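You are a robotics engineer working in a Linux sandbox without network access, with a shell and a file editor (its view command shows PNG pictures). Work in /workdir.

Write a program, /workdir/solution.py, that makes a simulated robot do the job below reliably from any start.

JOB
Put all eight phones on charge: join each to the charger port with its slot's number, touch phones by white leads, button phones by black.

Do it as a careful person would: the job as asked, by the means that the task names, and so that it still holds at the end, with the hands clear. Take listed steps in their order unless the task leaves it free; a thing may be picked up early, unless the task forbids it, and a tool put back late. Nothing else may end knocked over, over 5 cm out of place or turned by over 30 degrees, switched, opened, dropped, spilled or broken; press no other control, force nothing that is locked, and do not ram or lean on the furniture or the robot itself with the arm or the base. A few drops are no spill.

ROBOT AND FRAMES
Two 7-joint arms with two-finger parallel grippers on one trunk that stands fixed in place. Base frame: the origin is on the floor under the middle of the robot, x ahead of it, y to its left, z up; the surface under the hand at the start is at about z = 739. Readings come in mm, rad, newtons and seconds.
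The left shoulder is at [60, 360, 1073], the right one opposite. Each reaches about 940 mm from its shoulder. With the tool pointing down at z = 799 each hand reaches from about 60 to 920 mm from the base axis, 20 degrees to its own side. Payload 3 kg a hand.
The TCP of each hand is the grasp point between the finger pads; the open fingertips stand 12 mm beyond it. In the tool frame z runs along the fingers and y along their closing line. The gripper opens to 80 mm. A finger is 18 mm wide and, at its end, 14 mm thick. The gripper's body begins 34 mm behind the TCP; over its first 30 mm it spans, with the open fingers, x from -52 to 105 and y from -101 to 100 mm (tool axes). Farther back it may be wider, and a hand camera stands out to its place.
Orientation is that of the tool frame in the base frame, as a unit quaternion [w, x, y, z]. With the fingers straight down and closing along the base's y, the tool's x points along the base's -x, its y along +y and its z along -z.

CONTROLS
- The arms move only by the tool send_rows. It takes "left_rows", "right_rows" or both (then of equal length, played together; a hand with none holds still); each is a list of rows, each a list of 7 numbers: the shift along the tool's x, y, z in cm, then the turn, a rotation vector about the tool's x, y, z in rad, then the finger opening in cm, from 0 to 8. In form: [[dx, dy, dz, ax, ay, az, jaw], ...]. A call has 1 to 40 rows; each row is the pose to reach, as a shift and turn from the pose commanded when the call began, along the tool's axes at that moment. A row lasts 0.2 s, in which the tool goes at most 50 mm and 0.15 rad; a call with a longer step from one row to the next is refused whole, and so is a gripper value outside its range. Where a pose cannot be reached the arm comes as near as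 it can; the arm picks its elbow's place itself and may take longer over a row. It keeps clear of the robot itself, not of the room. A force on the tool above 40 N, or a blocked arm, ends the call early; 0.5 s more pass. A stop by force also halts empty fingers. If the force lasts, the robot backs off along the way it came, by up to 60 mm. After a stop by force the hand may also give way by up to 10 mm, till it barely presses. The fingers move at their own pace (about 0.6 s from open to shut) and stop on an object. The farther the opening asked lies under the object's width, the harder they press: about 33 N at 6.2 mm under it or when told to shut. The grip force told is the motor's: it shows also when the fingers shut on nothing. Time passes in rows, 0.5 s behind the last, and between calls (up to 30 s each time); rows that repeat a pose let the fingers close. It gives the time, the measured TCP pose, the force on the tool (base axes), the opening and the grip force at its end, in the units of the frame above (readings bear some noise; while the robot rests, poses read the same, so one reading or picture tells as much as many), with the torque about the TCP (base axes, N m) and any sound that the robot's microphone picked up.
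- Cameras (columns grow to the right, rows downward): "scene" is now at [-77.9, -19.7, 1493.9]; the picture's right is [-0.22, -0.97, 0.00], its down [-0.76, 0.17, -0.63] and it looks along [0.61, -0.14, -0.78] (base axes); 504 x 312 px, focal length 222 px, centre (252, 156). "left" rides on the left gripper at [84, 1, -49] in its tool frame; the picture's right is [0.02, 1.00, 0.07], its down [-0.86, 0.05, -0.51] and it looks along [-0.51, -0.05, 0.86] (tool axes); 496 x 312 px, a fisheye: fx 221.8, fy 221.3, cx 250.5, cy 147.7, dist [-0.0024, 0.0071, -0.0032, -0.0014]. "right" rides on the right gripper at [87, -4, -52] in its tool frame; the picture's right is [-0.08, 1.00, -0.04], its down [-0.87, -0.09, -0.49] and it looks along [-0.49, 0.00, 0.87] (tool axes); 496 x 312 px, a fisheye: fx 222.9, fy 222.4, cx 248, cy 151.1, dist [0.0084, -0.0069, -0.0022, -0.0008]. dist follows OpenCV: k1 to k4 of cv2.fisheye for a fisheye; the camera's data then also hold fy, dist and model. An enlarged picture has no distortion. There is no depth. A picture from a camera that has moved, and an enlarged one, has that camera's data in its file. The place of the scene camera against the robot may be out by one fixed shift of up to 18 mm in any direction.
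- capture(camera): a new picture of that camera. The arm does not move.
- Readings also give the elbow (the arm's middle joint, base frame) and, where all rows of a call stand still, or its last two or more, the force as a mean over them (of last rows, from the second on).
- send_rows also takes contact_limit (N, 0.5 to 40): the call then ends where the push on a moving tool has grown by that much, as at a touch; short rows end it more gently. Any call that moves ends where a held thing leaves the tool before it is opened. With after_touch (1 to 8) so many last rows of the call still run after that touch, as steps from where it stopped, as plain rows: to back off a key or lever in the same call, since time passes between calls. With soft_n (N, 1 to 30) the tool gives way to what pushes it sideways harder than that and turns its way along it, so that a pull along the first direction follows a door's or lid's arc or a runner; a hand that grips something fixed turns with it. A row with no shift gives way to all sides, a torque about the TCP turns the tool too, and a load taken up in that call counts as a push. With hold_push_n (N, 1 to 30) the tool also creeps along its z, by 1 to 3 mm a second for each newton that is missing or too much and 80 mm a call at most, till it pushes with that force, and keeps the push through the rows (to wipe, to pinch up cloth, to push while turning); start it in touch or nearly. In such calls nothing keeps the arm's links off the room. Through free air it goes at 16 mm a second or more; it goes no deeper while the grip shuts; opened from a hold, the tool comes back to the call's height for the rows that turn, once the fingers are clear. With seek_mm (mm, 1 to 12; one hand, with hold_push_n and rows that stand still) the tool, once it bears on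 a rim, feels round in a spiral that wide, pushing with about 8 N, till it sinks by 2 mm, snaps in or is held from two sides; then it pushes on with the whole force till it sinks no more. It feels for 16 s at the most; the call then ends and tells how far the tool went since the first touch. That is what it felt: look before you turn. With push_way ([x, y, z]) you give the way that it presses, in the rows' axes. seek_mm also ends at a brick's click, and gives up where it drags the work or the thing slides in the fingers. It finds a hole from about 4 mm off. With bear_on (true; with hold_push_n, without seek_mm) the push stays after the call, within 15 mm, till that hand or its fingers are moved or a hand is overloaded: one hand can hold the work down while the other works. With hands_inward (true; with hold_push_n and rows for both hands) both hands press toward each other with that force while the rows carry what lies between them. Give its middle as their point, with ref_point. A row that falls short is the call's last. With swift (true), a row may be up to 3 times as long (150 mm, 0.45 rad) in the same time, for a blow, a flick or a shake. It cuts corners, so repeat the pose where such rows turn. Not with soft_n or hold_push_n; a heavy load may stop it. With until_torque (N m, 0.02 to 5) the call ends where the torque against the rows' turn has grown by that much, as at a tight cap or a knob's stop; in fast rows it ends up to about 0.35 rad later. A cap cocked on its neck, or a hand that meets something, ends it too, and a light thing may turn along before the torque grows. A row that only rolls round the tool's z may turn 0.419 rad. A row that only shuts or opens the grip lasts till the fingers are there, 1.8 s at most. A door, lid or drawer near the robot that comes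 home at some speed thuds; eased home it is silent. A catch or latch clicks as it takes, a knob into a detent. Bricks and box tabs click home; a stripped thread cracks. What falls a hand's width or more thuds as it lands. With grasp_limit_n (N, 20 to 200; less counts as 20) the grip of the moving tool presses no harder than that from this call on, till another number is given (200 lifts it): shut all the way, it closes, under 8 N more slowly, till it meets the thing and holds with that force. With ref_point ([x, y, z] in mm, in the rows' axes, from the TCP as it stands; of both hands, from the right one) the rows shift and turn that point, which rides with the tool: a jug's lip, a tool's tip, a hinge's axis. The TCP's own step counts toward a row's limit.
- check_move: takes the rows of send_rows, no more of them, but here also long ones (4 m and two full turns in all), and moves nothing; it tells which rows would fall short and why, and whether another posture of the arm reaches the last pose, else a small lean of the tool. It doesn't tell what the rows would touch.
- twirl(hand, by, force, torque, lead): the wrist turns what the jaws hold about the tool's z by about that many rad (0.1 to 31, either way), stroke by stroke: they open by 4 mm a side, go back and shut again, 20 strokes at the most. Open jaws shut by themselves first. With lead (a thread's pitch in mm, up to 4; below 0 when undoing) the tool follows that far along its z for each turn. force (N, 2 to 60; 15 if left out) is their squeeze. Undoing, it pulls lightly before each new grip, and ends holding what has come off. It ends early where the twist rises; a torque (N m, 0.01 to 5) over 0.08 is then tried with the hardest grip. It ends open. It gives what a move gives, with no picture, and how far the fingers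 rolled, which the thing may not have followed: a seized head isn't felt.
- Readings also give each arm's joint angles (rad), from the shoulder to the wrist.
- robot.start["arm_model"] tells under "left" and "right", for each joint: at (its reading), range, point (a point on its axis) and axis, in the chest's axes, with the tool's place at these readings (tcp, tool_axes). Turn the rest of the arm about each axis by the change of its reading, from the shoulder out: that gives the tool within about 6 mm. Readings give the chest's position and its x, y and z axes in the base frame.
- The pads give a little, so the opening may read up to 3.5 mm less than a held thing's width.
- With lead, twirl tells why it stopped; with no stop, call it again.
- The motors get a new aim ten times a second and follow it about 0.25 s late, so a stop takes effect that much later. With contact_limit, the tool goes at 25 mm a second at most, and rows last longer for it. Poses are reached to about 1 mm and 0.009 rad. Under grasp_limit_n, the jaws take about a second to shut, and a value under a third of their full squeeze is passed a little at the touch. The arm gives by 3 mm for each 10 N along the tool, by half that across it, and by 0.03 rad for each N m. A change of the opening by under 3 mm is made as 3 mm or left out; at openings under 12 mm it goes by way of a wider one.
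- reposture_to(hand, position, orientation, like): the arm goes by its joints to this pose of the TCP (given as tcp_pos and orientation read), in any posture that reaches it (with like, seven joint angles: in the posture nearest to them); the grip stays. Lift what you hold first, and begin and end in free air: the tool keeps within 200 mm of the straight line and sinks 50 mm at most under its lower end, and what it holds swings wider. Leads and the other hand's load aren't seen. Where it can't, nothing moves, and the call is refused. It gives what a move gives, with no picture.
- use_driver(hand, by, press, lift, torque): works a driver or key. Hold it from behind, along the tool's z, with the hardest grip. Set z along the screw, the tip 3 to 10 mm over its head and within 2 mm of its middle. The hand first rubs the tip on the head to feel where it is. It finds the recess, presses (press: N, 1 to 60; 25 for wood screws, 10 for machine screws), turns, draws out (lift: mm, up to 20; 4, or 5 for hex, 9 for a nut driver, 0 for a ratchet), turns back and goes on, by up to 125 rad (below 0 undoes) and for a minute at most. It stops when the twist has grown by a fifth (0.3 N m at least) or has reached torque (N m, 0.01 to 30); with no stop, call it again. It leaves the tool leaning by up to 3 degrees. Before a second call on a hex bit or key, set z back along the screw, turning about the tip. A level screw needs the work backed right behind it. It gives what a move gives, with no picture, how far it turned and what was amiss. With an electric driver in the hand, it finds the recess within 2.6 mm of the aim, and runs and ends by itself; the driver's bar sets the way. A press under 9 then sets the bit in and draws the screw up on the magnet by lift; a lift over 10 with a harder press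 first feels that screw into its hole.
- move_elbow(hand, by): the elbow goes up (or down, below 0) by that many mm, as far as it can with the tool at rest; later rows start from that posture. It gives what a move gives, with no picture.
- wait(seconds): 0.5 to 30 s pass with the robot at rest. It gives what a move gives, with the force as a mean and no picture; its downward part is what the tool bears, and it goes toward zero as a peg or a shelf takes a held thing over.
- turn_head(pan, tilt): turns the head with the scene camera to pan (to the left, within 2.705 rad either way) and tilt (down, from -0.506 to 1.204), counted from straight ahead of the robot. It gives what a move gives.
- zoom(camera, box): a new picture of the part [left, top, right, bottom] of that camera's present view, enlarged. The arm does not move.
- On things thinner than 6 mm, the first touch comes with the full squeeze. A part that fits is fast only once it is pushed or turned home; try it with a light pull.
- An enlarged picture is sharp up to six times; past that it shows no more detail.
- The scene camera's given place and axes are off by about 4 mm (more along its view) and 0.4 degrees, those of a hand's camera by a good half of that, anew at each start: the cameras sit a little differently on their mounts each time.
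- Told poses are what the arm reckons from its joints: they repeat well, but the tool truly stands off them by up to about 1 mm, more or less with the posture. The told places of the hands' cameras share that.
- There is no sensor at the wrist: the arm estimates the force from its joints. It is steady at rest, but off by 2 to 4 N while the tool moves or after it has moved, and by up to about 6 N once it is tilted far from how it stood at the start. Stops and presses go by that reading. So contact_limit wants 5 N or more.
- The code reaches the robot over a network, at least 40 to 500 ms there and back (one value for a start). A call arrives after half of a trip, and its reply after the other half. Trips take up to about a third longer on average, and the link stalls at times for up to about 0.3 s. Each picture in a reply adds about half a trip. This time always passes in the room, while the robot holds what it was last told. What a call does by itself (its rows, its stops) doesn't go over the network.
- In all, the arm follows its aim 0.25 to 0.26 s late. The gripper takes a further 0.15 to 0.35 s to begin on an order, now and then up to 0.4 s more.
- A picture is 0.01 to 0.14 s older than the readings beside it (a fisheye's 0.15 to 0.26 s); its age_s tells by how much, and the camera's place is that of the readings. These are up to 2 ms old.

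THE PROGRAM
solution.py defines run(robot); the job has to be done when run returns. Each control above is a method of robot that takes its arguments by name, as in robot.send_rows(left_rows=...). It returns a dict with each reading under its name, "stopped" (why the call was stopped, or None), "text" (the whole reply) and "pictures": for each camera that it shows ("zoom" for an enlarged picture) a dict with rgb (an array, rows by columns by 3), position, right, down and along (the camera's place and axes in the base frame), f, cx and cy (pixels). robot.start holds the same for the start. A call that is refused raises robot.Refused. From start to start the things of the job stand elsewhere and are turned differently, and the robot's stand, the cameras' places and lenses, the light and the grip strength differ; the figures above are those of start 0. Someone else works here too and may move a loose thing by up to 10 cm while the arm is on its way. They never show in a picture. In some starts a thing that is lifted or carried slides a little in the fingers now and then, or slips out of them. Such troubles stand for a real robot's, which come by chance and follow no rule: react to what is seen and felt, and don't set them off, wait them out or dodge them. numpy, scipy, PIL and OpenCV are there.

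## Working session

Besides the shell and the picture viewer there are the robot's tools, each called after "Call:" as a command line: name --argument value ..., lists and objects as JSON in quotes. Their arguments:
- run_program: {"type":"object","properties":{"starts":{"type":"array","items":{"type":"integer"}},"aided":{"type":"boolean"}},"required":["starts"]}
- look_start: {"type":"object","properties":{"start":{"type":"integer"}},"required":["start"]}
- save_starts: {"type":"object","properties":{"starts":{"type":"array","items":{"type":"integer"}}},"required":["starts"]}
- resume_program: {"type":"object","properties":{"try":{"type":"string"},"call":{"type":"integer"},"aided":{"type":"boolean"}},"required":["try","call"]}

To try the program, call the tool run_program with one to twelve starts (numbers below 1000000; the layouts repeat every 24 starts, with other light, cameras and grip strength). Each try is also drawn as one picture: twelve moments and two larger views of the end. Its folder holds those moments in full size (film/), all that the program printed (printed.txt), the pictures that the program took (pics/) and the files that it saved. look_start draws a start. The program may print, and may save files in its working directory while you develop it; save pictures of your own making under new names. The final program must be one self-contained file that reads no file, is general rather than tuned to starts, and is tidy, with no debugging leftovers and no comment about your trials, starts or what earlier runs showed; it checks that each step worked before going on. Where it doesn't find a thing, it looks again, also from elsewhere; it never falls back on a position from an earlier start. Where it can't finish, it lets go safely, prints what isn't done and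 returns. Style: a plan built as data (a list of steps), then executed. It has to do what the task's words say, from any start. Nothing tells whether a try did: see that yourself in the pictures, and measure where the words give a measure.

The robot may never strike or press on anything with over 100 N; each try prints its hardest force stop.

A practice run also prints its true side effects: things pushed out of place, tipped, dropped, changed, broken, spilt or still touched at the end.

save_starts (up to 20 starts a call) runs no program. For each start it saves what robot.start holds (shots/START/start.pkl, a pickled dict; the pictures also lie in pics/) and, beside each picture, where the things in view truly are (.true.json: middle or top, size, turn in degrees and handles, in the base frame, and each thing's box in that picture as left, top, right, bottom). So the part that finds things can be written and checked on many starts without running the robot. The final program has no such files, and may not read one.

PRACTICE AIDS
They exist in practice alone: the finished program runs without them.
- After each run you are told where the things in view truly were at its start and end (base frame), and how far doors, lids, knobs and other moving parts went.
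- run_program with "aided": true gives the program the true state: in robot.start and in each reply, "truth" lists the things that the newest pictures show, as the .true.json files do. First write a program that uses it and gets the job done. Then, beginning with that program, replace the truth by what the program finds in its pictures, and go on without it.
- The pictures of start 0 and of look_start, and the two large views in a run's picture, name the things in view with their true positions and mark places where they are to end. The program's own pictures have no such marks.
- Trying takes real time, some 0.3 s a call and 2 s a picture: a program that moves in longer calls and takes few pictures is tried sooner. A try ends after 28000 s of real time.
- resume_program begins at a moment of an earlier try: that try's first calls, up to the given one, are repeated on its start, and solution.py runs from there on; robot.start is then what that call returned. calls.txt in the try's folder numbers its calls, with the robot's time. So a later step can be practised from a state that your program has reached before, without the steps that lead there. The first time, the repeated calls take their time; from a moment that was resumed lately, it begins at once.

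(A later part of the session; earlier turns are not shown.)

```bash
cd /workdir && cp -r parts parts_035 && cat parts/10_head.py parts/15_dev.py parts/20_model.py parts/30_kin.py parts/40_view.py
```

```text
"""Put eight phones on charge: each lead goes into its charger port, then into its phone.

Lengths are in mm. Places are given in the bench frame: its origin lies on the bench
under the middle of the charger's ports, x runs toward the rack, y to the left, z up.
"""
from contextlib import suppress
from dataclasses import dataclass, replace
from itertools import islice

import cv2
import numpy as np
from scipy.optimize import least_squares
from scipy.sparse.csgraph import dijkstra
from scipy.spatial.transform import Rotation

# ---------------------------------------------------------------- geometry

EX, EY, EZ = np.eye(3)
DOWN = np.diag([-1.0, 1.0, -1.0])


def vec(*values):
    return np.array(values, float)


def unit(v):
    return v / (np.linalg.norm(v, axis=-1, keepdims=True) + 1e-12)


def turn(rotvec):
    return Rotation.from_rotvec(rotvec).as_matrix()


def rotvec_of(matrix):
    return Rotation.from_matrix(matrix).as_rotvec()


def heading(angle):
    return np.stack([np.cos(angle), np.sin(angle), np.zeros_like(angle)], -1)


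def bearing(way):
    return np.arctan2(way[1], way[0])


def attitude(camera_side, lift):
    """Tool axes with the camera toward a heading, raised (or lowered) by an angle."""
    return turn(EZ * (camera_side - np.pi)) @ turn(EY * lift) @ DOWN


def plumb(tool):
    """The tool's axes, turned the shortest way till the fingers point down."""
    return turn(unit(np.cross(tool[:, 2], -EZ)) * np.arccos(np.clip(-tool[2, 2], -1, 1))) @ tool


def in_steps(poses, shift, twist):
    """The poses with others between them, at most that many mm and rad apart."""
    track = [poses[0]]
    for (start, was), (end, tool) in zip(poses, poses[1:]):
        change = rotvec_of(was.T @ tool)
        count = int(np.ceil(max(1, np.linalg.norm(end - start) / shift, np.linalg.norm(change) / twist)))
        track += [(start + (end - start) * share, was @ turn(change * share))
                  for share in np.arange(1, count + 1) / count]
    return track


def shifted(pose, shift):
    return pose[0] + shift, pose[1]


def raised(pose, height):
    return shifted(pose, height * EZ)


def nested(outer, inner):
    return outer[0] + outer[1] @ inner[0], outer[1] @ inner[1]


def relative(pose, outer):
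    return (pose[0] - outer[0]) @ outer[1], outer[1].T @ pose[1]


def holding(pose, held):
    """The tool's pose that gives a held thing this pose."""
    tool = pose[1] @ held[1].T
    return pose[0] - tool @ held[0], tool


def wrapped(angle):
    return (angle + np.pi) % (2 * np.pi) - np.pi


def grid(*axes):
    return np.stack(np.meshgrid(*axes, indexing="ij"), -1).astype(float)


def span(half, step):
    count = int(round(half / step))
    return np.arange(-count, count + 1) * float(step)


def ring(corners):
    return np.stack([corners, np.roll(corners, -1, 0)], 1)


def oblong(depth, width):
    corners = [(1, 1), (1, 0), (1, -1), (0, -1), (-1, -1), (-1, 0), (-1, 1), (0, 1)]
    return ring(np.array([(x * depth / 2, y * width / 2, 0) for x, y in corners]))


def circle(diameter):
    return ring(heading(np.arange(12) * np.pi / 6) * diameter / 2)


def box(low, high):
    """An obstacle is a row of its middle, its half sides and the radius by which it is padded."""
    return np.r_[np.add(low, high) / 2, np.subtract(high, low) / 2, 0]


def ball(middle, radius):
    return np.r_[middle, 0, 0, 0, radius]


def gaps(centres, radii, obstacles):
    """For each obstacle, the smallest distance of each set of spheres (..., n, 3) from it; below 0 inside."""
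    beyond = (np.abs(centres - row[:3]) - row[3:6] for row in obstacles)
    return [(np.linalg.norm(out.clip(0), axis=-1) + out.max(-1).clip(None, 0) - row[6] - radii).min(-1)
            for out, row in zip(beyond, obstacles)]


def gap(centres, radii, obstacles):
    return np.min(gaps(centres, radii, obstacles), 0)


class Setback(Exception):
    """A step did not work; it may be tried again."""


import pickle, time  # dev
np.set_printoptions(precision=2, suppress=True, linewidth=200)  # dev
LOG = []  # dev
CALLS = [0, 0.0]  # dev
def note(*a):  # dev
    LOG.append(f"[{CALLS[0]} {CALLS[1]:.0f}s] " + " ".join(f"{x:.2f}" if isinstance(x, (float, np.floating)) else str(x) for x in a))  # dev
    if CALLS[0]: open("log.txt", "w").write("\n".join(LOG) + "\n")  # dev
    elif 'STEP' not in LOG[-1]: print(LOG[-1])  # dev
def keep(name, thing):  # dev
    if CALLS[0]: pickle.dump([{k: v for k, v in t.__dict__.items() if k != "blurred"} if isinstance(t, View) else t for t in thing] if isinstance(thing, tuple) else thing, open(f"{name}.pkl", "wb"))  # dev
class Counting:  # dev
    def __init__(self, robot): self._r = robot  # dev
    def __getattr__(self, n):  # dev
        v = getattr(self._r, n)  # dev
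        if n in ("start", "Refused"): return v  # dev
        def f(**k):  # dev
            CALLS[0] += 1  # dev
            try: r = v(**k)  # dev
            except self._r.Refused as e: note("REFUSED", n, str(e)[:150]); raise  # dev
            CALLS[1] = r.get("clock", CALLS[1])  # dev
            with open("trace.pkl", "ab") as out: pickle.dump((CALLS[0], n, k, {a: b for a, b in r.items() if a != "pictures"}), out)  # dev
            for p in (r.get("pictures") or {}).values(): p["call"] = CALLS[0]  # dev
            if r.get("stopped") and "contact_limit" not in k: note("STOPPED", n, r["stopped"])  # dev
            if r.get("heard") and r["heard"] != "snap": note("HEARD", n, r["heard"])  # dev
            return r  # dev
        return f  # dev
RESUME = None  # dev
def snapshot(job, index):  # dev
    start = {k: v for k, v in job.robot.start.items() if k not in ("truth", "text")}  # dev
    start["pictures"] = {n: dict(p, rgb=p["rgb"].shape) for n, p in start["pictures"].items()}  # dev
    keep(f"state{CALLS[0]}", dict(index=index, start=start, job={k: v for k, v in job.__dict__.items() if k not in ("robot", "arms", "left", "right", "lane")},  # dev
         arms={a.name: {k: v for k, v in a.__dict__.items() if k not in ("robot", "other", "reply", "linkage", "random", "lens")} for a in job.arms}))  # dev
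def dev_start(robot):  # dev
    robot = Counting(robot)  # dev
    if not RESUME: return robot, Job(robot), 0  # dev
    import base64  # dev
    state, now = pickle.loads(base64.b64decode(RESUME[1])), robot.start  # dev
    for p in state["start"]["pictures"].values(): p["rgb"] = np.zeros(p["rgb"], np.uint8)  # dev
    robot.start = state["start"]  # dev
    job = Job(robot)  # dev
    job.__dict__.update(state["job"])  # dev
    CALLS[:] = RESUME[0], now["clock"]  # dev
    for a in job.arms:  # dev
        a.__dict__.update(state["arms"][a.name])  # dev
        a.reply = now if "left_tcp_pos" in now else robot.wait(seconds=0.5)  # dev
        a.set_frame(a.frame)  # dev
        a.jaw = min(a.opening, 80)  # dev
    return robot, job, state["index"]  # dev
# ---------------------------------------------------------------- the equipment

BENCH_HEIGHT = 739.0
BENCH_TOP = np.array([[-180, -458], [308, 450]], float)
CHARGER_TOP = 30.0
PORTS = {n: vec(0, 135 - 30 * n, CHARGER_TOP) for n in range(1, 9)}
SOCKETS = {n: vec(164, 220 - 88 * n, 161) if n <= 4 else vec(92, 572 - 88 * n, 127)
           for n in range(1, 9)}

CHARGER = [box((-31, -128, 0), (25, 128, 30)), box((-14, -152, 0), (12, 152, 7))]
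RACK = box((53, -179, 0), (199, 179, 55))
PHONES = [box((84, -158, 0), (100, 158, 127)), box((157, -170, 0), (171, 170, 161))]
MAINS_CORD = box((20, -8, 0), (310, 8, 12))
FIXTURES = [*CHARGER, RACK, *PHONES,
            box((302, -2000, 0), (900, 2000, 2000)),    # wall
            box((265, -50, 180), (900, 50, 300)),       # wall outlet
            box((-200, 448, 0), (900, 2000, 25)),       # the neighbour's mat
            box((150, 500, 0), (900, 2000, 330)),       # the neighbour's board
            box((-400, -2000, 0), (900, -540, 90))]     # things on the next table
OVER_PHONES = box((80, -145, 0), (175, 145, 200))
WITH_CORDS = [*FIXTURES, box((-40, -130, 0), (60, 130, 130)), box((30, -160, 0), (190, 160, 230))]

BODY, SLEEVE, CORD = 24.0, 8.0, 365.0
BODY_ROUND = 1.3
FOLD = BODY + SLEEVE + CORD / 2   # a cord keeps a bend this far behind a plug's front


@dataclass(eq=False)
class Kind:
    """A kind of plug. Its frame lies where the pin leaves the body, with x toward the tip."""
    width: float
    thick: float
    pin_width: float
    pin_thick: float
    pin_round: float
    pin: float
    rim: np.ndarray


CHARGER_PLUG = Kind(16, 9, 12, 4.5, 0, 9, np.vstack([oblong(5.6, 13.2), oblong(7, 14.6)]))
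PHONE_PLUGS = {"white": Kind(12.5, 7, 8.3, 2.6, 0, 6, np.vstack([oblong(3.4, 9), oblong(5.2, 10.8)])),
               "black": Kind(9.5, 9, 3.3, 3.3, 1.65, 14, np.vstack([circle(4.4), circle(6.2)]))}
COLOURS = {n: "white" if n <= 4 else "black" for n in SOCKETS}
LANDMARKS = ([(place, CHARGER_PLUG.rim) for place in PORTS.values()]
             + [(place, PHONE_PLUGS[COLOURS[n]].rim) for n, place in SOCKETS.items()])


@dataclass(eq=False)
class Plug:
    """A plug that lies on the bench."""
    kind: Kind
    colour: str
    place: np.ndarray
    yaw: float
    likeness: float = 1.0
    pitch: float = 0.0
    roll: float = 0.0

    @property
    def pose(self):
        return self.place, turn(EZ * self.yaw) @ turn(EY * self.pitch) @ turn(EX * self.roll)

    @property
    def on_edge(self):
        return not self.kind.pin_round and abs(np.sin(self.roll)) > 0.75

    def at(self, ahead):
        return self.place + ahead * heading(self.yaw)


# ---------------------------------------------------------------- the arm's shape and reach

def hand_spheres():
    """Rows of x, y, z, radius in the tool frame that cover the gripper, opened to 22 mm."""
    body = [(x, y, z, 5) for y in np.linspace(-97, 97, 17)
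            for x, z in ((-14, -39), (14, -39), (-21, -62), (21, -62), (-20, -115), (20, -115))]
    back_box = [(-50, y, z, 2) for y in (-16, 0, 16) for z in (-53, -70, -86)]
    camera = [(93, 0, -63, 20), (68, 0, -78, 9), (48, 0, -88, 9)]
    wrist = [(0, 0, z, 50) for z in (-135, -170, -207, -240)] + [(0, y, -138, 30) for y in (-62, 62)]
    fingers = [(x, side * y, z, 2) for side in (-1, 1) for x in (-7, 7)
               for y, z in ((10, 10), (23, 10), (23, -6), (35, -24))]
    return np.array(fingers + body + back_box + camera + wrist, float)


HAND, FINGERS = hand_spheres(), slice(16)


def placed(spheres, position, axes):
    return position[..., None, :] + spheres[:, :3] @ np.swapaxes(axes, -1, -2)


def hand_gap(pose, obstacles, jaw=22):
    spheres = HAND.copy()
    spheres[FINGERS, 1] += np.sign(spheres[FINGERS, 1]) * (jaw - 22) / 2
    return gap(placed(spheres, *pose), HAND[:, 3], obstacles)


class Linkage:
    """Forward and inverse kinematics of one arm, for many postures at once."""

    LINK_RADII = vec(70, 70, 62, 62, 62, 62, 58, 58, 36, 36, 52, 52)

    def __init__(self, model, chest, frame):
        origin, axes = frame
        self.zero = np.array(model["at"])
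        self.low, self.high = np.array(model["range"]).T
        self.points = (np.array(model["point"]) + chest - origin) @ axes
        self.axes = unit(np.array(model["axis"]) @ axes)
        self.tcp = (np.array(model["tcp"]) + chest - origin) @ axes
        self.tool = axes.T @ np.array(model["tool_axes"]).T
        self.cross = [np.cross(np.eye(3), axis) for axis in self.axes]

    def forward(self, q):
        """TCP, tool axes, joint places and joint axes of the postures q (n, 7)."""
        rot, shift = np.tile(np.eye(3), (len(q), 1, 1)), np.zeros((len(q), 3))
        points, axes = [], []
        for i, cross in enumerate(self.cross):
            points.append(rot @ self.points[i] + shift)
            axes.append(rot @ self.axes[i])
            angle = (q[:, i] - self.zero[i])[:, None, None]
            rot = rot @ (np.eye(3) + np.sin(angle) * cross + (1 - np.cos(angle)) * (cross @ cross))
            shift = points[-1] - rot @ self.points[i]
        return rot @ self.tcp + shift, rot @ self.tool, np.stack(points, 1), np.stack(axes, 1)

    def pose(self, q):
        return tuple(part[0] for part in self.forward(q[None])[:2])

    def inverse(self, q, position, tool=None, steps=15, ease=0.0):
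        """Postures near q that reach the pose, and which of them do.

        Without tool axes only the place counts; ease draws the joints off their ends.
        """
        weight = 0.0 if tool is None else 0.3
        for step in range(steps):
            tcp, now, points, axes = self.forward(q)
            twist = 0 * tcp if tool is None else rotvec_of(tool @ np.swapaxes(now, 1, 2))
            error = np.hstack([(position - tcp) / 1000, twist * weight])
            jac_t = np.concatenate([np.cross(axes, tcp[:, None] - points) / 1000, axes * weight], 2)
            jac = np.swapaxes(jac_t, 1, 2)
            drift = np.exp(8 * (self.low - q)) - np.exp(8 * (q - self.high))
            drift *= (ease if step < steps - 6 else 0) / (np.abs(drift).max(1, keepdims=True) + 0.03)
            rest = error[..., None] - jac @ drift[..., None]
            change = drift + (jac_t @ np.linalg.solve(jac @ jac_t + 1e-5 * np.eye(6), rest))[..., 0]
            change /= np.maximum(1, np.abs(change).max(1, keepdims=True) / 0.3)
            q = np.clip(q + change, self.low + 0.01, self.high - 0.01)
        return q, np.linalg.norm(error, axis=1) < 3e-4

    def strain(self, q):
        return (np.exp(6 * (self.low - q)) + np.exp(6 * (q - self.high))).sum(-1)

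    def link_centres(self, points, axes):
        """Centres of the spheres that cover the arm from the shoulder to the wrist."""
        shoulder, elbow, wrist = points[:, 1], points[:, 3], points[:, 5]
        handedness = np.sign(np.sum(axes[:, 4] * (wrist - elbow), 1, keepdims=True))
        fore, side = handedness * axes[:, 4], handedness * axes[:, 5]
        return np.stack([
            shoulder + 60 * axes[:, 1], shoulder - 60 * axes[:, 1],
            0.6 * shoulder + 0.4 * points[:, 2], 0.3 * shoulder + 0.7 * points[:, 2],
            elbow + 50 * axes[:, 3], elbow - 50 * axes[:, 3],
            wrist - 290 * fore, wrist - 220 * fore,
            wrist - 150 * fore + 70 * side, wrist - 80 * fore + 85 * side,
            wrist + 78 * side, wrist], 1)


# ---------------------------------------------------------------- pictures

def sample(image, pixels):
    """The image's values between its pixels, for columns and rows (..., 2)."""
    flat = pixels.reshape(-1, 2).astype(np.float32)
    padded = np.resize(flat, (-(-len(flat) // 1024), 1024, 2))
    values = cv2.remap(image, padded, None, cv2.INTER_LINEAR, borderMode=cv2.BORDER_REPLICATE)
    return values.reshape(-1, *image.shape[2:])[:len(flat)].reshape(pixels.shape[:-1] + image.shape[2:])


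class View:
    """An undistorted picture whose camera is placed in a given frame."""

    def __init__(self, picture, frame, mount_error=np.zeros(6)):
        origin, axes = frame
        told = np.column_stack([picture["right"], picture["down"], picture["along"]])
        self.picture = picture
        self.axes = axes.T @ told @ turn(mount_error[3:])
        self.place = (picture["position"] + told @ mount_error[:3] - origin) @ axes
        self.focal = picture["f"]
        self.middle = vec(picture["cx"], picture["cy"]) - 0.5
        self.size = vec(*picture["rgb"].shape[1::-1])
        self.blurred = {}
        self.keen = False   # whether faint edges count nearly as much as strong ones

    def take_away(self, background):
        """Leave only what differs from an earlier view of the same box."""
        now, before = (np.sqrt(np.float32(view.picture["rgb"])) for view in (self, background))
        self.picture, self.blurred = {**self.picture, "rgb": (10 + now - before).clip(0) ** 2}, {}

    def pixels(self, points):
        seen = (points - self.place) @ self.axes
        return self.middle + self.focal * seen[..., :2] / np.maximum(seen[..., 2:], 1)

    def shows(self, points, border=1):
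        pixels = self.pixels(points)
        return ((pixels >= border) & (pixels <= self.size - 1 - border)).all(-1)

    def scale(self, point):
        """Pixels to a mm at a point."""
        return self.focal / np.linalg.norm(point - self.place)

    def at_pixels(self, pixels, blur):
        if blur not in self.blurred:
            self.blurred[blur] = cv2.GaussianBlur(self.picture["rgb"].astype(np.float32), (0, 0), blur)
        return sample(self.blurred[blur], pixels)

    def colours(self, points):
        return self.at_pixels(self.pixels(points), 0.7)

    def edge_fit(self, edges, width):
        """From 0 to 1: how plainly the colour changes within so many mm of each edge (n, m, 2, 3)."""
        blur = max(width, 0.2 * self.keen) * self.scale(edges.mean((0, 1, 2)))
        blur = 1.5 ** round(np.log(np.clip(blur, 1, 12)) / np.log(1.5))
        ends = self.pixels(edges)
        run = ends[..., 1:, :] - ends[..., :1, :]
        across = unit(run[..., ::-1] * (1, -1)) * blur
        along = ends[..., :1, :] + run * vec(0.125, 0.375, 0.625, 0.875)[:, None]
        sides = [np.sqrt(self.at_pixels(along + way * across, blur)) for way in (-1, 1)]
        step = np.linalg.norm((sides[0] - sides[1]).mean(-2), axis=-1)
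        return step ** 2 / (step ** 2 + 0.25) if self.keen else step / (step + 1.5)

    def nearest_steps(self, edges):
        """For each edge: the pixel near its middle where the colour steps, and the way across, by its worth."""
        ends = self.pixels(edges)
        run = ends[:, 1] - ends[:, 0]
        across, offsets = unit(run[:, ::-1] * (1, -1)), span(5, 0.25)
        along = ends[:, :1] + run[:, None] * np.linspace(0.05, 0.95, 16)[:, None]
        profiles = self.at_pixels(along[:, None] + offsets[:, None, None] * across[:, None, None], 0.7).mean(2)
        steps = np.linalg.norm(profiles[:, 8:] - profiles[:, :-8], axis=-1)
        peak = (steps - 0.6 * steps.max(1, keepdims=True)).clip(0) + 1e-9
        strength = np.ptp(steps, axis=1) * np.linalg.norm(run, axis=1).clip(0, 30) / 30
        worth = strength / np.hypot(strength, 20) * self.shows(edges.mean(1), 6)
        return ends.mean(1) + across * (peak @ offsets[4:-4] / peak.sum(1))[:, None], across * worth[:, None]


def fit_outline(views, outline, limits, reach, doubts=0.01):
    """The values within their limits whose outline lies best on the views' edges, and how well.

    outline maps a view and values (n, k) to edges (n, m, 2, 3); reach tells how many mm it may be off;
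    doubts tell how much worse each value counts at its limit.
    """
    random = np.random.default_rng(0)
    tries = random.uniform(-1, 1, ((1200 if views[0].keen else 500) * len(limits), len(limits)))
    for width in np.geomspace(max(reach / 12, 0.3), 0.04, 4 * len(limits)):
        scores = np.mean([view.edge_fit(outline(view, tries * limits), width).mean(1) for view in views], 0)
        best = tries[np.argsort(np.sum(doubts * tries ** 2, 1) - scores)[:20]]
        base, one, another = best[random.integers(20, size=(3, 250))]
        jitter = random.normal(0, width / reach, base.shape)
        tries = np.vstack([best, np.clip(base + 0.6 * (one - another) + jitter, -1, 1)])

    def misses(shares, steps):
        middles = [view.pixels(outline(view, shares[None] * limits)[0]).mean(1) for view in views]
        return np.concatenate([*(((middle - pixel) * across).sum(1)
                                 for middle, (pixel, across) in zip(middles, steps)), 0.5 * shares])

    shares = best[0]
    for _ in range(3):
        steps = [view.nearest_steps(outline(view, shares[None] * limits)[0]) for view in views]
        shares = least_squares(misses, shares, args=(steps,), bounds=(-1.5, 1.5), loss="cauchy", f_scale=0.5).x
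    return shares * limits, scores.max()


def charger_pattern(step):
    """The charger's top from above: white, with dark ports and numbers, on a darker bench."""
    x, y = np.moveaxis(grid(span(42, step), span(150, step)), -1, 0)
    off_port = np.where(np.abs(y) < 120, np.abs(y % 30 - 15), 99)
    pattern = np.where((np.abs(x + 3) < 27) & (np.abs(y) < 127), 1.0, 0.25)
    pattern[(np.abs(x) < 3) & (off_port < 6.5)] = 0.1
    pattern[(np.abs(x + 18) < 9) & (off_port < 4.5)] = 0.4
    return cv2.GaussianBlur(pattern.astype(np.float32), (0, 0), 0.8)


def match_charger(view, around, reach, yaws, rises, step):
    """Likeness, and the bench frame within the view's frame, of the best match."""
    pattern = charger_pattern(step)
    plane = grid(span(reach[0] + 42, step), span(reach[1] + 150, step), [CHARGER_TOP])[:, :, 0]
    best = (-1.0, None)
    for yaw in yaws:
        axes = turn(EZ * yaw)
        for rise in rises:
            points = plane @ axes.T + around + rise * EZ
            whiteness = view.colours(points).min(-1)
            likeness = cv2.matchTemplate(whiteness, pattern, cv2.TM_CCOEFF_NORMED)
            i, j = np.unravel_index(likeness.argmax(), likeness.shape)
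            top = points[i + pattern.shape[0] // 2, j + pattern.shape[1] // 2]
            if likeness[i, j] > best[0] and view.shows(top):
                best = (float(likeness[i, j]), (top - CHARGER_TOP * EZ, axes))
    return best
```

```bash
cd /workdir && cat parts/50_arm.py parts/60_station.py
```

```text
# ---------------------------------------------------------------- moving an arm

BASE = (np.zeros(3), np.eye(3))
PARKED = vec(-0.75, -0.45, 0, 2.25, 0, 1.35, 0)


def rest_of_robot(own, other, frame):
    """What one arm keeps out of: trunk, head, the arms' bases and the parked other arm."""
    origin, axes = frame
    trunk = [(-150, 0, z, 35) for z in range(800, 1500, 60)] + [(-105, 0, 1490, 70)]
    balls = [ball((vec(*place) - origin) @ axes, radius) for *place, radius in trunk]
    balls += [ball(linkage.points[0] - drop * EZ, 105) for linkage in (own, other) for drop in range(0, 321, 80)]
    tcp, _, points, joint_axes = other.forward(PARKED[None])
    links = other.link_centres(points, joint_axes)[0]
    balls += [ball(shoulder + 60 * EZ, 165) for shoulder in links[:2]] + [ball(tcp[0] + 70 * EZ, 170)]
    return balls + [ball(centre, radius + 45) for centre, radius in zip(links, Linkage.LINK_RADII)]


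def distinct(postures, costs, apart, most):
    """Indices of the cheapest postures that differ from each other."""
    kept, open_costs = [], costs.copy()
    while len(kept) < most and np.isfinite(open_costs).any():
        kept.append(open_costs.argmin())
        open_costs[np.abs(postures - postures[kept[-1]]).max(1) < apart] = np.inf
    return kept


@dataclass
class Way:
    """A hand's poses: an exact path in to where it takes hold, then free air, then an exact path."""
    opening: list
    through: list
    ending: list
    lifts: bool = True   # or else it stays on the bench, and its ending is all of it


class Arm:
    """One arm with its camera, commanded in its own estimate of the bench frame."""

    def __init__(self, robot, name):
        self.robot, self.name = robot, name
        self.side = 1 if name == "left" else -1
        self.other = None
        self.reply = robot.start
        self.jaw = 80.0
        self.heard = ""
        self.mount_error = np.zeros(6)
        self.sight_errors = [0 * EZ], [0 * EZ]   # how far off the camera has seen sockets, and ports
        self.random = np.random.default_rng(0)
        self.set_frame(BASE)
        self.lens = robot.start["pictures"][name]
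        camera = View(self.lens, BASE)
        self.lens_place = (camera.place - self.position) @ self.tool
        self.lens_axes = self.tool.T @ camera.axes

    def set_frame(self, frame):
        start = self.robot.start
        chest = vec(*start["chest position"])
        self.frame = frame
        self.linkage = Linkage(start["arm_model"][self.name], chest, frame)
        self.position, self.tool = self.measured()
        other = Linkage(start["arm_model"]["right" if self.side > 0 else "left"], chest, frame)
        self.body = rest_of_robot(self.linkage, other, frame)

    def reading(self, what):
        return np.array(self.reply[f"{self.name}_{what}"], float)

    def measured(self):
        origin, axes = self.frame
        tool = Rotation.from_quat(np.roll(self.reading("orientation"), -1)).as_matrix()
        return (self.reading("tcp_pos") - origin) @ axes, axes.T @ tool

    @property
    def joints(self):
        return self.reading("joint angles")

    @property
    def opening(self):
        return float(self.reading("grip_width"))

    @property
    def force(self):
        return self.reading("contact_force") @ self.frame[1]

    @property
    def camera_place(self):
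        return self.position + self.tool @ self.lens_place

    def look(self, point, radius):
        """An enlarged view of the surroundings of a point."""
        seen = ((point - self.position) @ self.tool - self.lens_place) @ self.lens_axes
        off_axis = np.arctan2(np.hypot(*seen[:2]), seen[2])
        pixel = vec(self.lens["cx"], self.lens["cy"]) + self.lens["f"] * off_axis * unit(seen[:2])
        half = self.lens["f"] * np.arctan(radius / np.linalg.norm(seen))
        size = vec(*self.lens["rgb"].shape[1::-1])
        box = np.r_[np.clip(pixel - half, 0, size - 30), np.clip(pixel + half, 30, size)]
        reply = self.robot.zoom(camera=self.name, box=[int(round(v)) for v in box])
        return View(reply["pictures"]["zoom"], self.frame, self.mount_error)

    def rows(self, poses):
        rows, twist = [], np.zeros(3)
        for place, tool in poses:
            least = rotvec_of(self.tool.T @ tool)
            twist = min(least, least - 2 * np.pi * unit(least), key=lambda way: np.linalg.norm(way - twist))
            rows.append([*(place - self.position) @ self.tool / 10, *twist, self.jaw / 10])
        return {f"{self.name}_rows": np.array(rows).tolist()}

    def follow(self, poses, pace=20.0, jaw=None, rest=0, **options):
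        """Go straight from pose to pose, at so many mm a row; False if stopped on the way."""
        self.jaw = self.jaw if jaw is None else jaw
        track = in_steps([(self.position, self.tool), *poses], pace, 0.11)[1:]
        track += track[-1:] * rest
        for first in range(0, len(track), 24):
            part = track[first:first + 24]
            self.reply = self.robot.send_rows(**self.rows(part), **options)
            self.heard += self.reply.get("heard", "")
            if self.reply["stopped"] or "out of reach" in self.reply["text"]:
                if not self.reply["stopped"]: note("SHORT", self.reply["text"][:200], self.joints)  # dev
                self.position, self.tool = self.measured()
                return False
            self.position, self.tool = part[-1]
        return True

    def glide(self, *places, **options):
        return self.follow([(place, self.tool) for place in places or [self.position]], **options)

    def swing(self, q):
        """Go by the joints to a posture; False if refused or stopped."""
        position, tool = self.linkage.pose(q)
        origin, axes = self.frame
        quaternion = np.roll(Rotation.from_matrix(axes @ tool).as_quat(), 1)
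        try:
            self.reply = self.robot.reposture_to(
                hand=self.name, position=(origin + axes @ position).tolist(),
                orientation=quaternion.tolist(), like=q.tolist())
        except self.robot.Refused:
            note("  from", self.name, self.joints, "to", q, position)  # dev
            self.reply = {**self.reply, "stopped": None}
            return False
        self.heard += self.reply.get("heard", "")
        self.position, self.tool = self.measured() if self.reply["stopped"] else (position, tool)
        return not self.reply["stopped"]

    def spheres(self, q):
        tcp, tool, points, axes = self.linkage.forward(q)
        centres = np.concatenate([self.linkage.link_centres(points, axes), placed(HAND, tcp, tool)], 1)
        return centres, np.r_[Linkage.LINK_RADII, HAND[:, 3]]

    def bulk(self):
        """The arm as it stands, as obstacles for the other one."""
        centres, radii = self.spheres(self.joints[None])
        balls = [ball(centre, radius + 8) for centre, radius in zip(centres[0], radii) if radius > 15]
        gripper = [vec(0, y, -70) for y in (-72, -24, 24, 72)] + [vec(0, 0, -25)]
        return balls + [ball(self.position + self.tool @ place, 40) for place in gripper]

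    def rooms(self, q, obstacles):
        """The gaps of each posture to the bench, to each obstacle and to the robot with its other arm parked."""
        centres, radii = self.spheres(q)
        links = np.arange(len(radii)) < len(Linkage.LINK_RADII)
        padded = radii + 10 * links
        rooms = [(centres[..., 2] - padded).min(1) + 3, *gaps(centres, padded, obstacles),
                 gap(centres[:, links], radii[links], [OVER_PHONES])]
        centres, radii = centres[:, radii > 15], radii[radii > 15]
        from_shoulder = np.linalg.norm(centres[:, None, 8:] - centres[:, :2, None], axis=-1)
        rooms += [(from_shoulder - radii[8:]).min((1, 2)) - 93, gap(centres[:, 4:], radii[4:], self.body)]
        return np.column_stack(rooms)

    def room(self, q, obstacles):
        return self.rooms(q, obstacles).min(1)

    def strains(self, q, track, obstacles=FIXTURES, least_room=0):
        """How hard rows along the track would be from each posture; endless if they would fail."""
        worst = np.zeros(len(q))
        for pose in track if len(q) else ():
            was, (q, good) = q, self.linkage.inverse(q, *pose, 6)
            good &= (np.abs(q - was).max(1) < 0.7) & (self.room(q, obstacles) > least_room)
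            worst = np.maximum(worst, np.where(good, self.linkage.strain(q), np.inf))
            if np.isinf(worst).all():
                break
        return worst

    def postures(self, poses, obstacles=FIXTURES):
        """Postures at the first pose from which rows lead on through the rest, the handiest first."""
        linkage, track = self.linkage, in_steps(poses, 40, 0.25)
        if min(hand_gap(pose, obstacles) for pose in track) <= 0:
            return np.zeros((0, 7))
        seeds = np.vstack([self.joints, self.joints + self.random.normal(0, 0.7, (24, 7)),
                           self.random.uniform(linkage.low, linkage.high, (70, 7))]).clip(linkage.low, linkage.high)
        q = np.vstack([q[good] for q, good in (linkage.inverse(seeds, *track[0], 35, ease) for ease in (0, 0.1))])
        costs = 8 * self.strains(q, track, obstacles) + np.linalg.norm(q - self.joints, axis=1)
        return q[distinct(q, costs, 0.25, 20)]

    def plans(self, way, last=None):
        """Chains of postures from where the way's opening begins to where its ending does, and their costs."""
        linkage = self.linkage
        if not len(self.postures(way.opening[-1:])):
            return np.zeros((0, 1, 7)), vec()
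        last = self.postures(way.ending) if last is None else last[None]
        chains, costs = last[:, None], self.strains(last, in_steps(way.ending, 40, 0.25), least_room=-6)
        stations = in_steps([way.opening[0], *way.through, way.ending[0]], 125, 0.55)[:-1]
        for index, (place, tool) in list(enumerate(stations))[::-1]:
            if not len(chains):
                break
            parents = np.arange(240) % len(chains)
            wild = self.random.uniform(0, 1, (2, 240, 1)) * (np.arange(240) >= len(chains))[:, None]
            chains, costs = chains[parents], costs[parents]
            jitter = wild[0] * self.random.normal(0, 0.5, (240, 7))
            tilts = wild[1] * self.random.normal(0, 0.25 * (index > 0), (240, 3))
            q, good = linkage.inverse(chains[:, 0] + jitter, place, turn(tilts) @ tool, 11)
            step = np.abs(q - chains[:, 0]).max(1)
            room = np.minimum(self.room(q, FIXTURES), self.room((q + chains[:, 0]) / 2, FIXTURES))
            tolls = (0.05 * (linkage.strain(q) + step ** 2) + 0.3 * np.linalg.norm(tilts, axis=1)
                     + 0.002 * (25 - room).clip(0))
            costs = np.where(good & (step < 0.9) & (room > 0), costs + tolls, np.inf)
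            kept = distinct(q, costs, 0.3, 40)
            chains, costs = np.concatenate([q[kept, None], chains[kept]], 1), costs[kept]
        costs = costs + self.strains(chains[:, 0], in_steps(way.opening, 40, 0.25))
        kept = distinct(chains[:, 0], costs, 0.1, 30)
        return chains[kept], costs[kept]

    def onward(self, through, ending):
        """A chain of postures from here through free air to where the ending begins; empty if there is none."""
        chains, _ = self.plans(Way(ending, through[::-1], [(self.position, self.tool)]), self.joints)
        return list(chains[0][-2::-1]) if len(chains) else []

    def route(self, goal, obstacles, margin):
        """A few postures that lead to the goal, found on a roadmap of raised postures between.

        The obstacles begin with the fixtures, which always get a wide berth.
        """
        linkage, random = self.linkage, self.random
        ends = np.array([self.joints, goal])
        tips, end_rooms = linkage.forward(ends)[0], self.rooms(ends, obstacles)
        margins = np.where(np.arange(end_rooms.shape[1]) <= len(FIXTURES), 16 + margin / 2, margin)
        share = random.uniform(-0.3, 1.3, (70, 1)).clip(0, 1)
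        wild = random.uniform(0, 1, (70, 1)) ** 2
        places = tips[0] + share * (tips[1] - tips[0]) + wild * random.normal(0, 100, (70, 3))
        places[:, 2] = random.uniform(places[:, 2].clip(0, 420), 480)
        nodes = ends[0] + share * (ends[1] - ends[0]) + wild * random.normal(0, 0.7, (70, 7))
        nodes = linkage.inverse(nodes.clip(linkage.low, linkage.high), places, None, 16, 0.05)[0]
        nodes = np.vstack([ends, nodes[(self.rooms(nodes, obstacles) > margins).all(1)]])

        def passable(start, end):
            q = np.linspace(start, end, 3 + int(np.abs(end - start).max() / 0.06))
            tcp, tool = linkage.forward(q)[:2]
            needed = (end_rooms - 3 + 0.1 * np.linalg.norm(tcp[:, None] - tips, axis=-1, keepdims=True)).min(1)
            stray = np.linalg.norm(tcp[:, None] - np.linspace(tcp[0], tcp[-1], 20), axis=-1).min(1)
            return (stray.max() < 130 and tool[:, 2, 2].max() < max(0, *tool[[0, -1], 2, 2] + 0.05)
                    and tcp[:, 2].min() > tcp[[0, -1], 2].min() - 30
                    and (self.rooms(q, obstacles) >= np.minimum(needed, margins)).all())

        tolls = 0.25 + 2 * linkage.strain(nodes)
        lengths = np.linalg.norm(nodes[:, None] - nodes, axis=-1) + tolls + tolls[:, None]
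        while True:
            toward_goal = dijkstra(lengths, indices=1, return_predecessors=True)[1]
            way = [0]
            while way[-1] != 1:
                if toward_goal[way[-1]] < 0:
                    return None
                way.append(toward_goal[way[-1]])
            shut = [(i, j) for i, j in zip(way, way[1:]) if not passable(nodes[i], nodes[j])]
            if not shut:
                return nodes[way[1:]]
            for i, j in shut:
                lengths[i, j] = lengths[j, i] = 0

    def edge_over(self, q, obstacles):
        """Go by rows to where a posture has the tool, if that way is free."""
        pose = self.linkage.pose(q)
        passed = [self.joints[None]]
        for step in in_steps([(self.position, self.tool), pose], 20, 0.11):
            passed.append(self.linkage.inverse(passed[-1], *step, 6)[0])
        rooms = self.rooms(np.vstack(passed), obstacles)
        note("edge_over", rooms.min(), passed[-1][0] - q)  # dev
        return (rooms > np.minimum(10, rooms[[0, -1]].min(0) - 3)).all() and self.follow([pose])

    def can_follow(self, poses, least_room=-6):
        poses = [(self.position, self.tool), *poses]
        if np.isinf(self.strains(self.joints[None], in_steps(poses, 40, 0.25), least_room=least_room)[0]):
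            return False
        reply = self.robot.check_move(**self.rows(in_steps(poses, 1000, 0.6)[1:41]))
        if "every row" not in reply["text"]: note("CANNOT", reply["text"])  # dev
        return "fall short" not in reply["text"]

    def travel(self, goals, obstacles=WITH_CORDS):
        """Go through free air to one of the postures."""
        obstacles = obstacles + self.other.bulk()
        for goal in goals[:3]:
            for margin in (20, 20, 12, 5, 0):
                stops = self.route(goal, obstacles, margin)
                if stops is None:
                    note("no route", margin, self.joints, goal)  # dev
                    continue
                if all(self.swing(q) or not self.reply["stopped"] and self.edge_over(q, obstacles) for q in stops):
                    return True
                if self.reply["stopped"]:
                    raise Setback(f"the {self.name} arm met something on its way")
                if margin < 20:
                    break
        return False

    def park(self):
        for obstacles in (WITH_CORDS, WITH_CORDS, FIXTURES, FIXTURES):
            if np.abs(self.joints - PARKED).max() < 0.2 or self.travel([PARKED] * 2, obstacles):
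                return
            note("NOPARK", self.name, self.position)  # dev
            self.glide(self.position + vec(-15, 15 * self.side, 50), pace=5, contact_limit=10)
        raise Setback(f"the {self.name} arm finds no way back")

    def set_out(self, way, chains, costs):
        """Go to the beginning of a way; returns the chain of postures that leads on from there, if any."""
        costs = costs + np.linalg.norm(chains[:, 0] - self.joints, axis=1) / 10
        for chain in chains[distinct(chains[:, 0], costs, 0.4, 3)]:
            if self.travel(chain[:1]) and self.can_follow(way.opening[1:]):
                return list(chain)
        return []


def best_plans(choices):
    """Of some arms with a way each, those that have plans, with these; an easy one ends the search."""
    found = []
    for arm, way in choices:
        chains, costs = arm.plans(way)
        note("plans", arm.name, costs[:3])  # dev
        if len(costs):
            found.append((arm, way, chains, costs))
            if costs[0] < 0.4 + 0.1 * len(found):
                break
    return sorted(found, key=lambda plan: plan[3][0])


def begin(arm, way):
    """Go to the beginning of a way; returns the chain of postures that leads on from there."""
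    for plan in best_plans([(arm, way)] * 3):
        chain = arm.set_out(*plan[1:])
        if chain:
            return chain
    raise Setback(f"the {arm.name} hand finds no way for the plug")


# ---------------------------------------------------------------- finding the station

def find_station(robot, arms):
    """Find the charger with the head's camera, turning the head if need be."""
    pan, tilt = robot.start["head pan, tilt"]
    size = vec(*robot.start["pictures"]["scene"]["rgb"].shape[1::-1])
    box = np.r_[size // 4, 3 * size // 4].astype(int).tolist()
    for aside, lower in ((0, 0), (0.4, 0), (-0.4, 0), (0, 0.25), (0, -0.25), (0.8, 0), (-0.8, 0)):
        if aside or lower:
            robot.turn_head(pan=pan + aside, tilt=min(tilt + lower, 1.2))
        view = View(robot.zoom(camera="scene", box=box)["pictures"]["zoom"], BASE)
        likeness, frame = match_charger(view, vec(500, -50, BENCH_HEIGHT), (220, 450),
                                        np.radians(span(24, 3)), [0], 3)
        if likeness > 0.65:
            for arm in arms:
                arm.set_frame(frame)
            return
    raise Setback("the charger is nowhere to be seen")


def find_rim(view, place, rim, limits):
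    """Where the mouth of a port or socket shows near its place, and how plainly."""
    shift, score = fit_outline([view], lambda view, shifts: place + rim + shifts[:, None, None], limits, limits.max())
    return place + shift, score


def sight_station(arm):
    """Pictures of the ports and sockets with the hand turned several ways."""
    stands = [(vec(20, 0, 290), attitude(np.pi, 0.2)), (vec(60, 0, 260), attitude(np.pi, 0)),
              (vec(110, 0, 270), attitude(arm.side * 1.9, 0.3)),
              (vec(110, 0, 270), attitude(-arm.side * 1.9, 0.3)),
              (vec(30, 0, 250), attitude(np.pi, -0.6))]
    sights = [(CHARGER_TOP * EZ, 130), (vec(128, 88, 144), 85), (vec(128, -88, 144), 85)]
    likeness, pictures = 0.0, []
    arm.other.park()
    for stand in stands:
        if not any(arm.travel(arm.postures([shifted(stand, aside * arm.side * EY)]), FIXTURES)
                   for aside in (0, 50, 100, 150)):
            continue
        if likeness < 0.65:
            likeness, frame = match_charger(arm.look(CHARGER_TOP * EZ, 190), 0 * EZ, (50, 50),
                                            np.radians(span(4, 0.5)), span(21, 3), 2)
            arm.set_frame(nested(arm.frame, frame) if likeness >= 0.65 else arm.frame)
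        else:
            pictures += [arm.look(middle, radius).picture for middle, radius in sights
                         if unit(arm.camera_place - middle)[2] > 0.55]
    return pictures


def fit_station(arms, pictures, reach):
    """Fit the bench frame and the seats of the hands' cameras to the ports and sockets.

    Returns the places of the sockets and the usual miss.
    """
    first_frame, sightings = arms[-1].frame, []
    for hand, arm in enumerate(arms):
        for picture in pictures[hand]:
            view = View(picture, arm.frame, arm.mount_error)
            for index, (place, rim) in enumerate(LANDMARKS):
                if view.shows(place, 25) and unit(view.place - place)[2] > 0.55:
                    found, score = find_rim(view, place, rim, vec(reach, reach, 0))
                    if score > 0.4:
                        sightings.append((hand, picture, index, view.pixels(found), view.scale(found)))
        if sum(sighting[0] == hand for sighting in sightings) < 12:
            raise Setback(f"the {arm.name} hand sees too little of the station")

    def misfit(values):
        frame = nested(first_frame, (values[:3], turn(EZ * values[3] / 300)))
        mount_errors = values[4:16].reshape(2, 6) / (1, 1, 1, 300, 300, 300)
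        places = np.array([place for place, _ in LANDMARKS])
        places[8:] = places[8:] @ turn(EZ * values[16] / 300) + values[17:]
        misses = [(View(picture, frame, mount_errors[hand]).pixels(places[index]) - pixel) / scale
                  for hand, picture, index, pixel, scale in sightings]
        doubts = values[4:] * np.r_[([0.25] * 3 + [0.5] * 3) * 2, [0.8] * 4]
        return np.r_[np.ravel(misses), doubts], frame, mount_errors, places

    best = least_squares(lambda values: misfit(values)[0], np.zeros(20), loss="soft_l1", f_scale=0.3)
    misses, frame, mount_errors, places = misfit(best.x)
    for arm, arm.mount_error in zip(arms, mount_errors):
        arm.set_frame(frame)
    note("calibrated", len(sightings), np.median(np.abs(misses)), (np.abs(misses) > 1.5).sum(), best.x, frame[0], rotvec_of(frame[1])[2])  # dev
    return dict(zip(SOCKETS, places[8:])), np.median(np.abs(misses))


def calibrate(arms):
    """Settle the bench frame with the hands' cameras; returns the places of the sockets."""
    pictures = [sight_station(arm) for arm in arms]
    fit_station(arms, pictures, 9)
    sockets, miss = fit_station(arms, pictures, 3)
    if miss > 0.7:
        raise Setback("the pictures of the station do not agree")
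    return sockets
```

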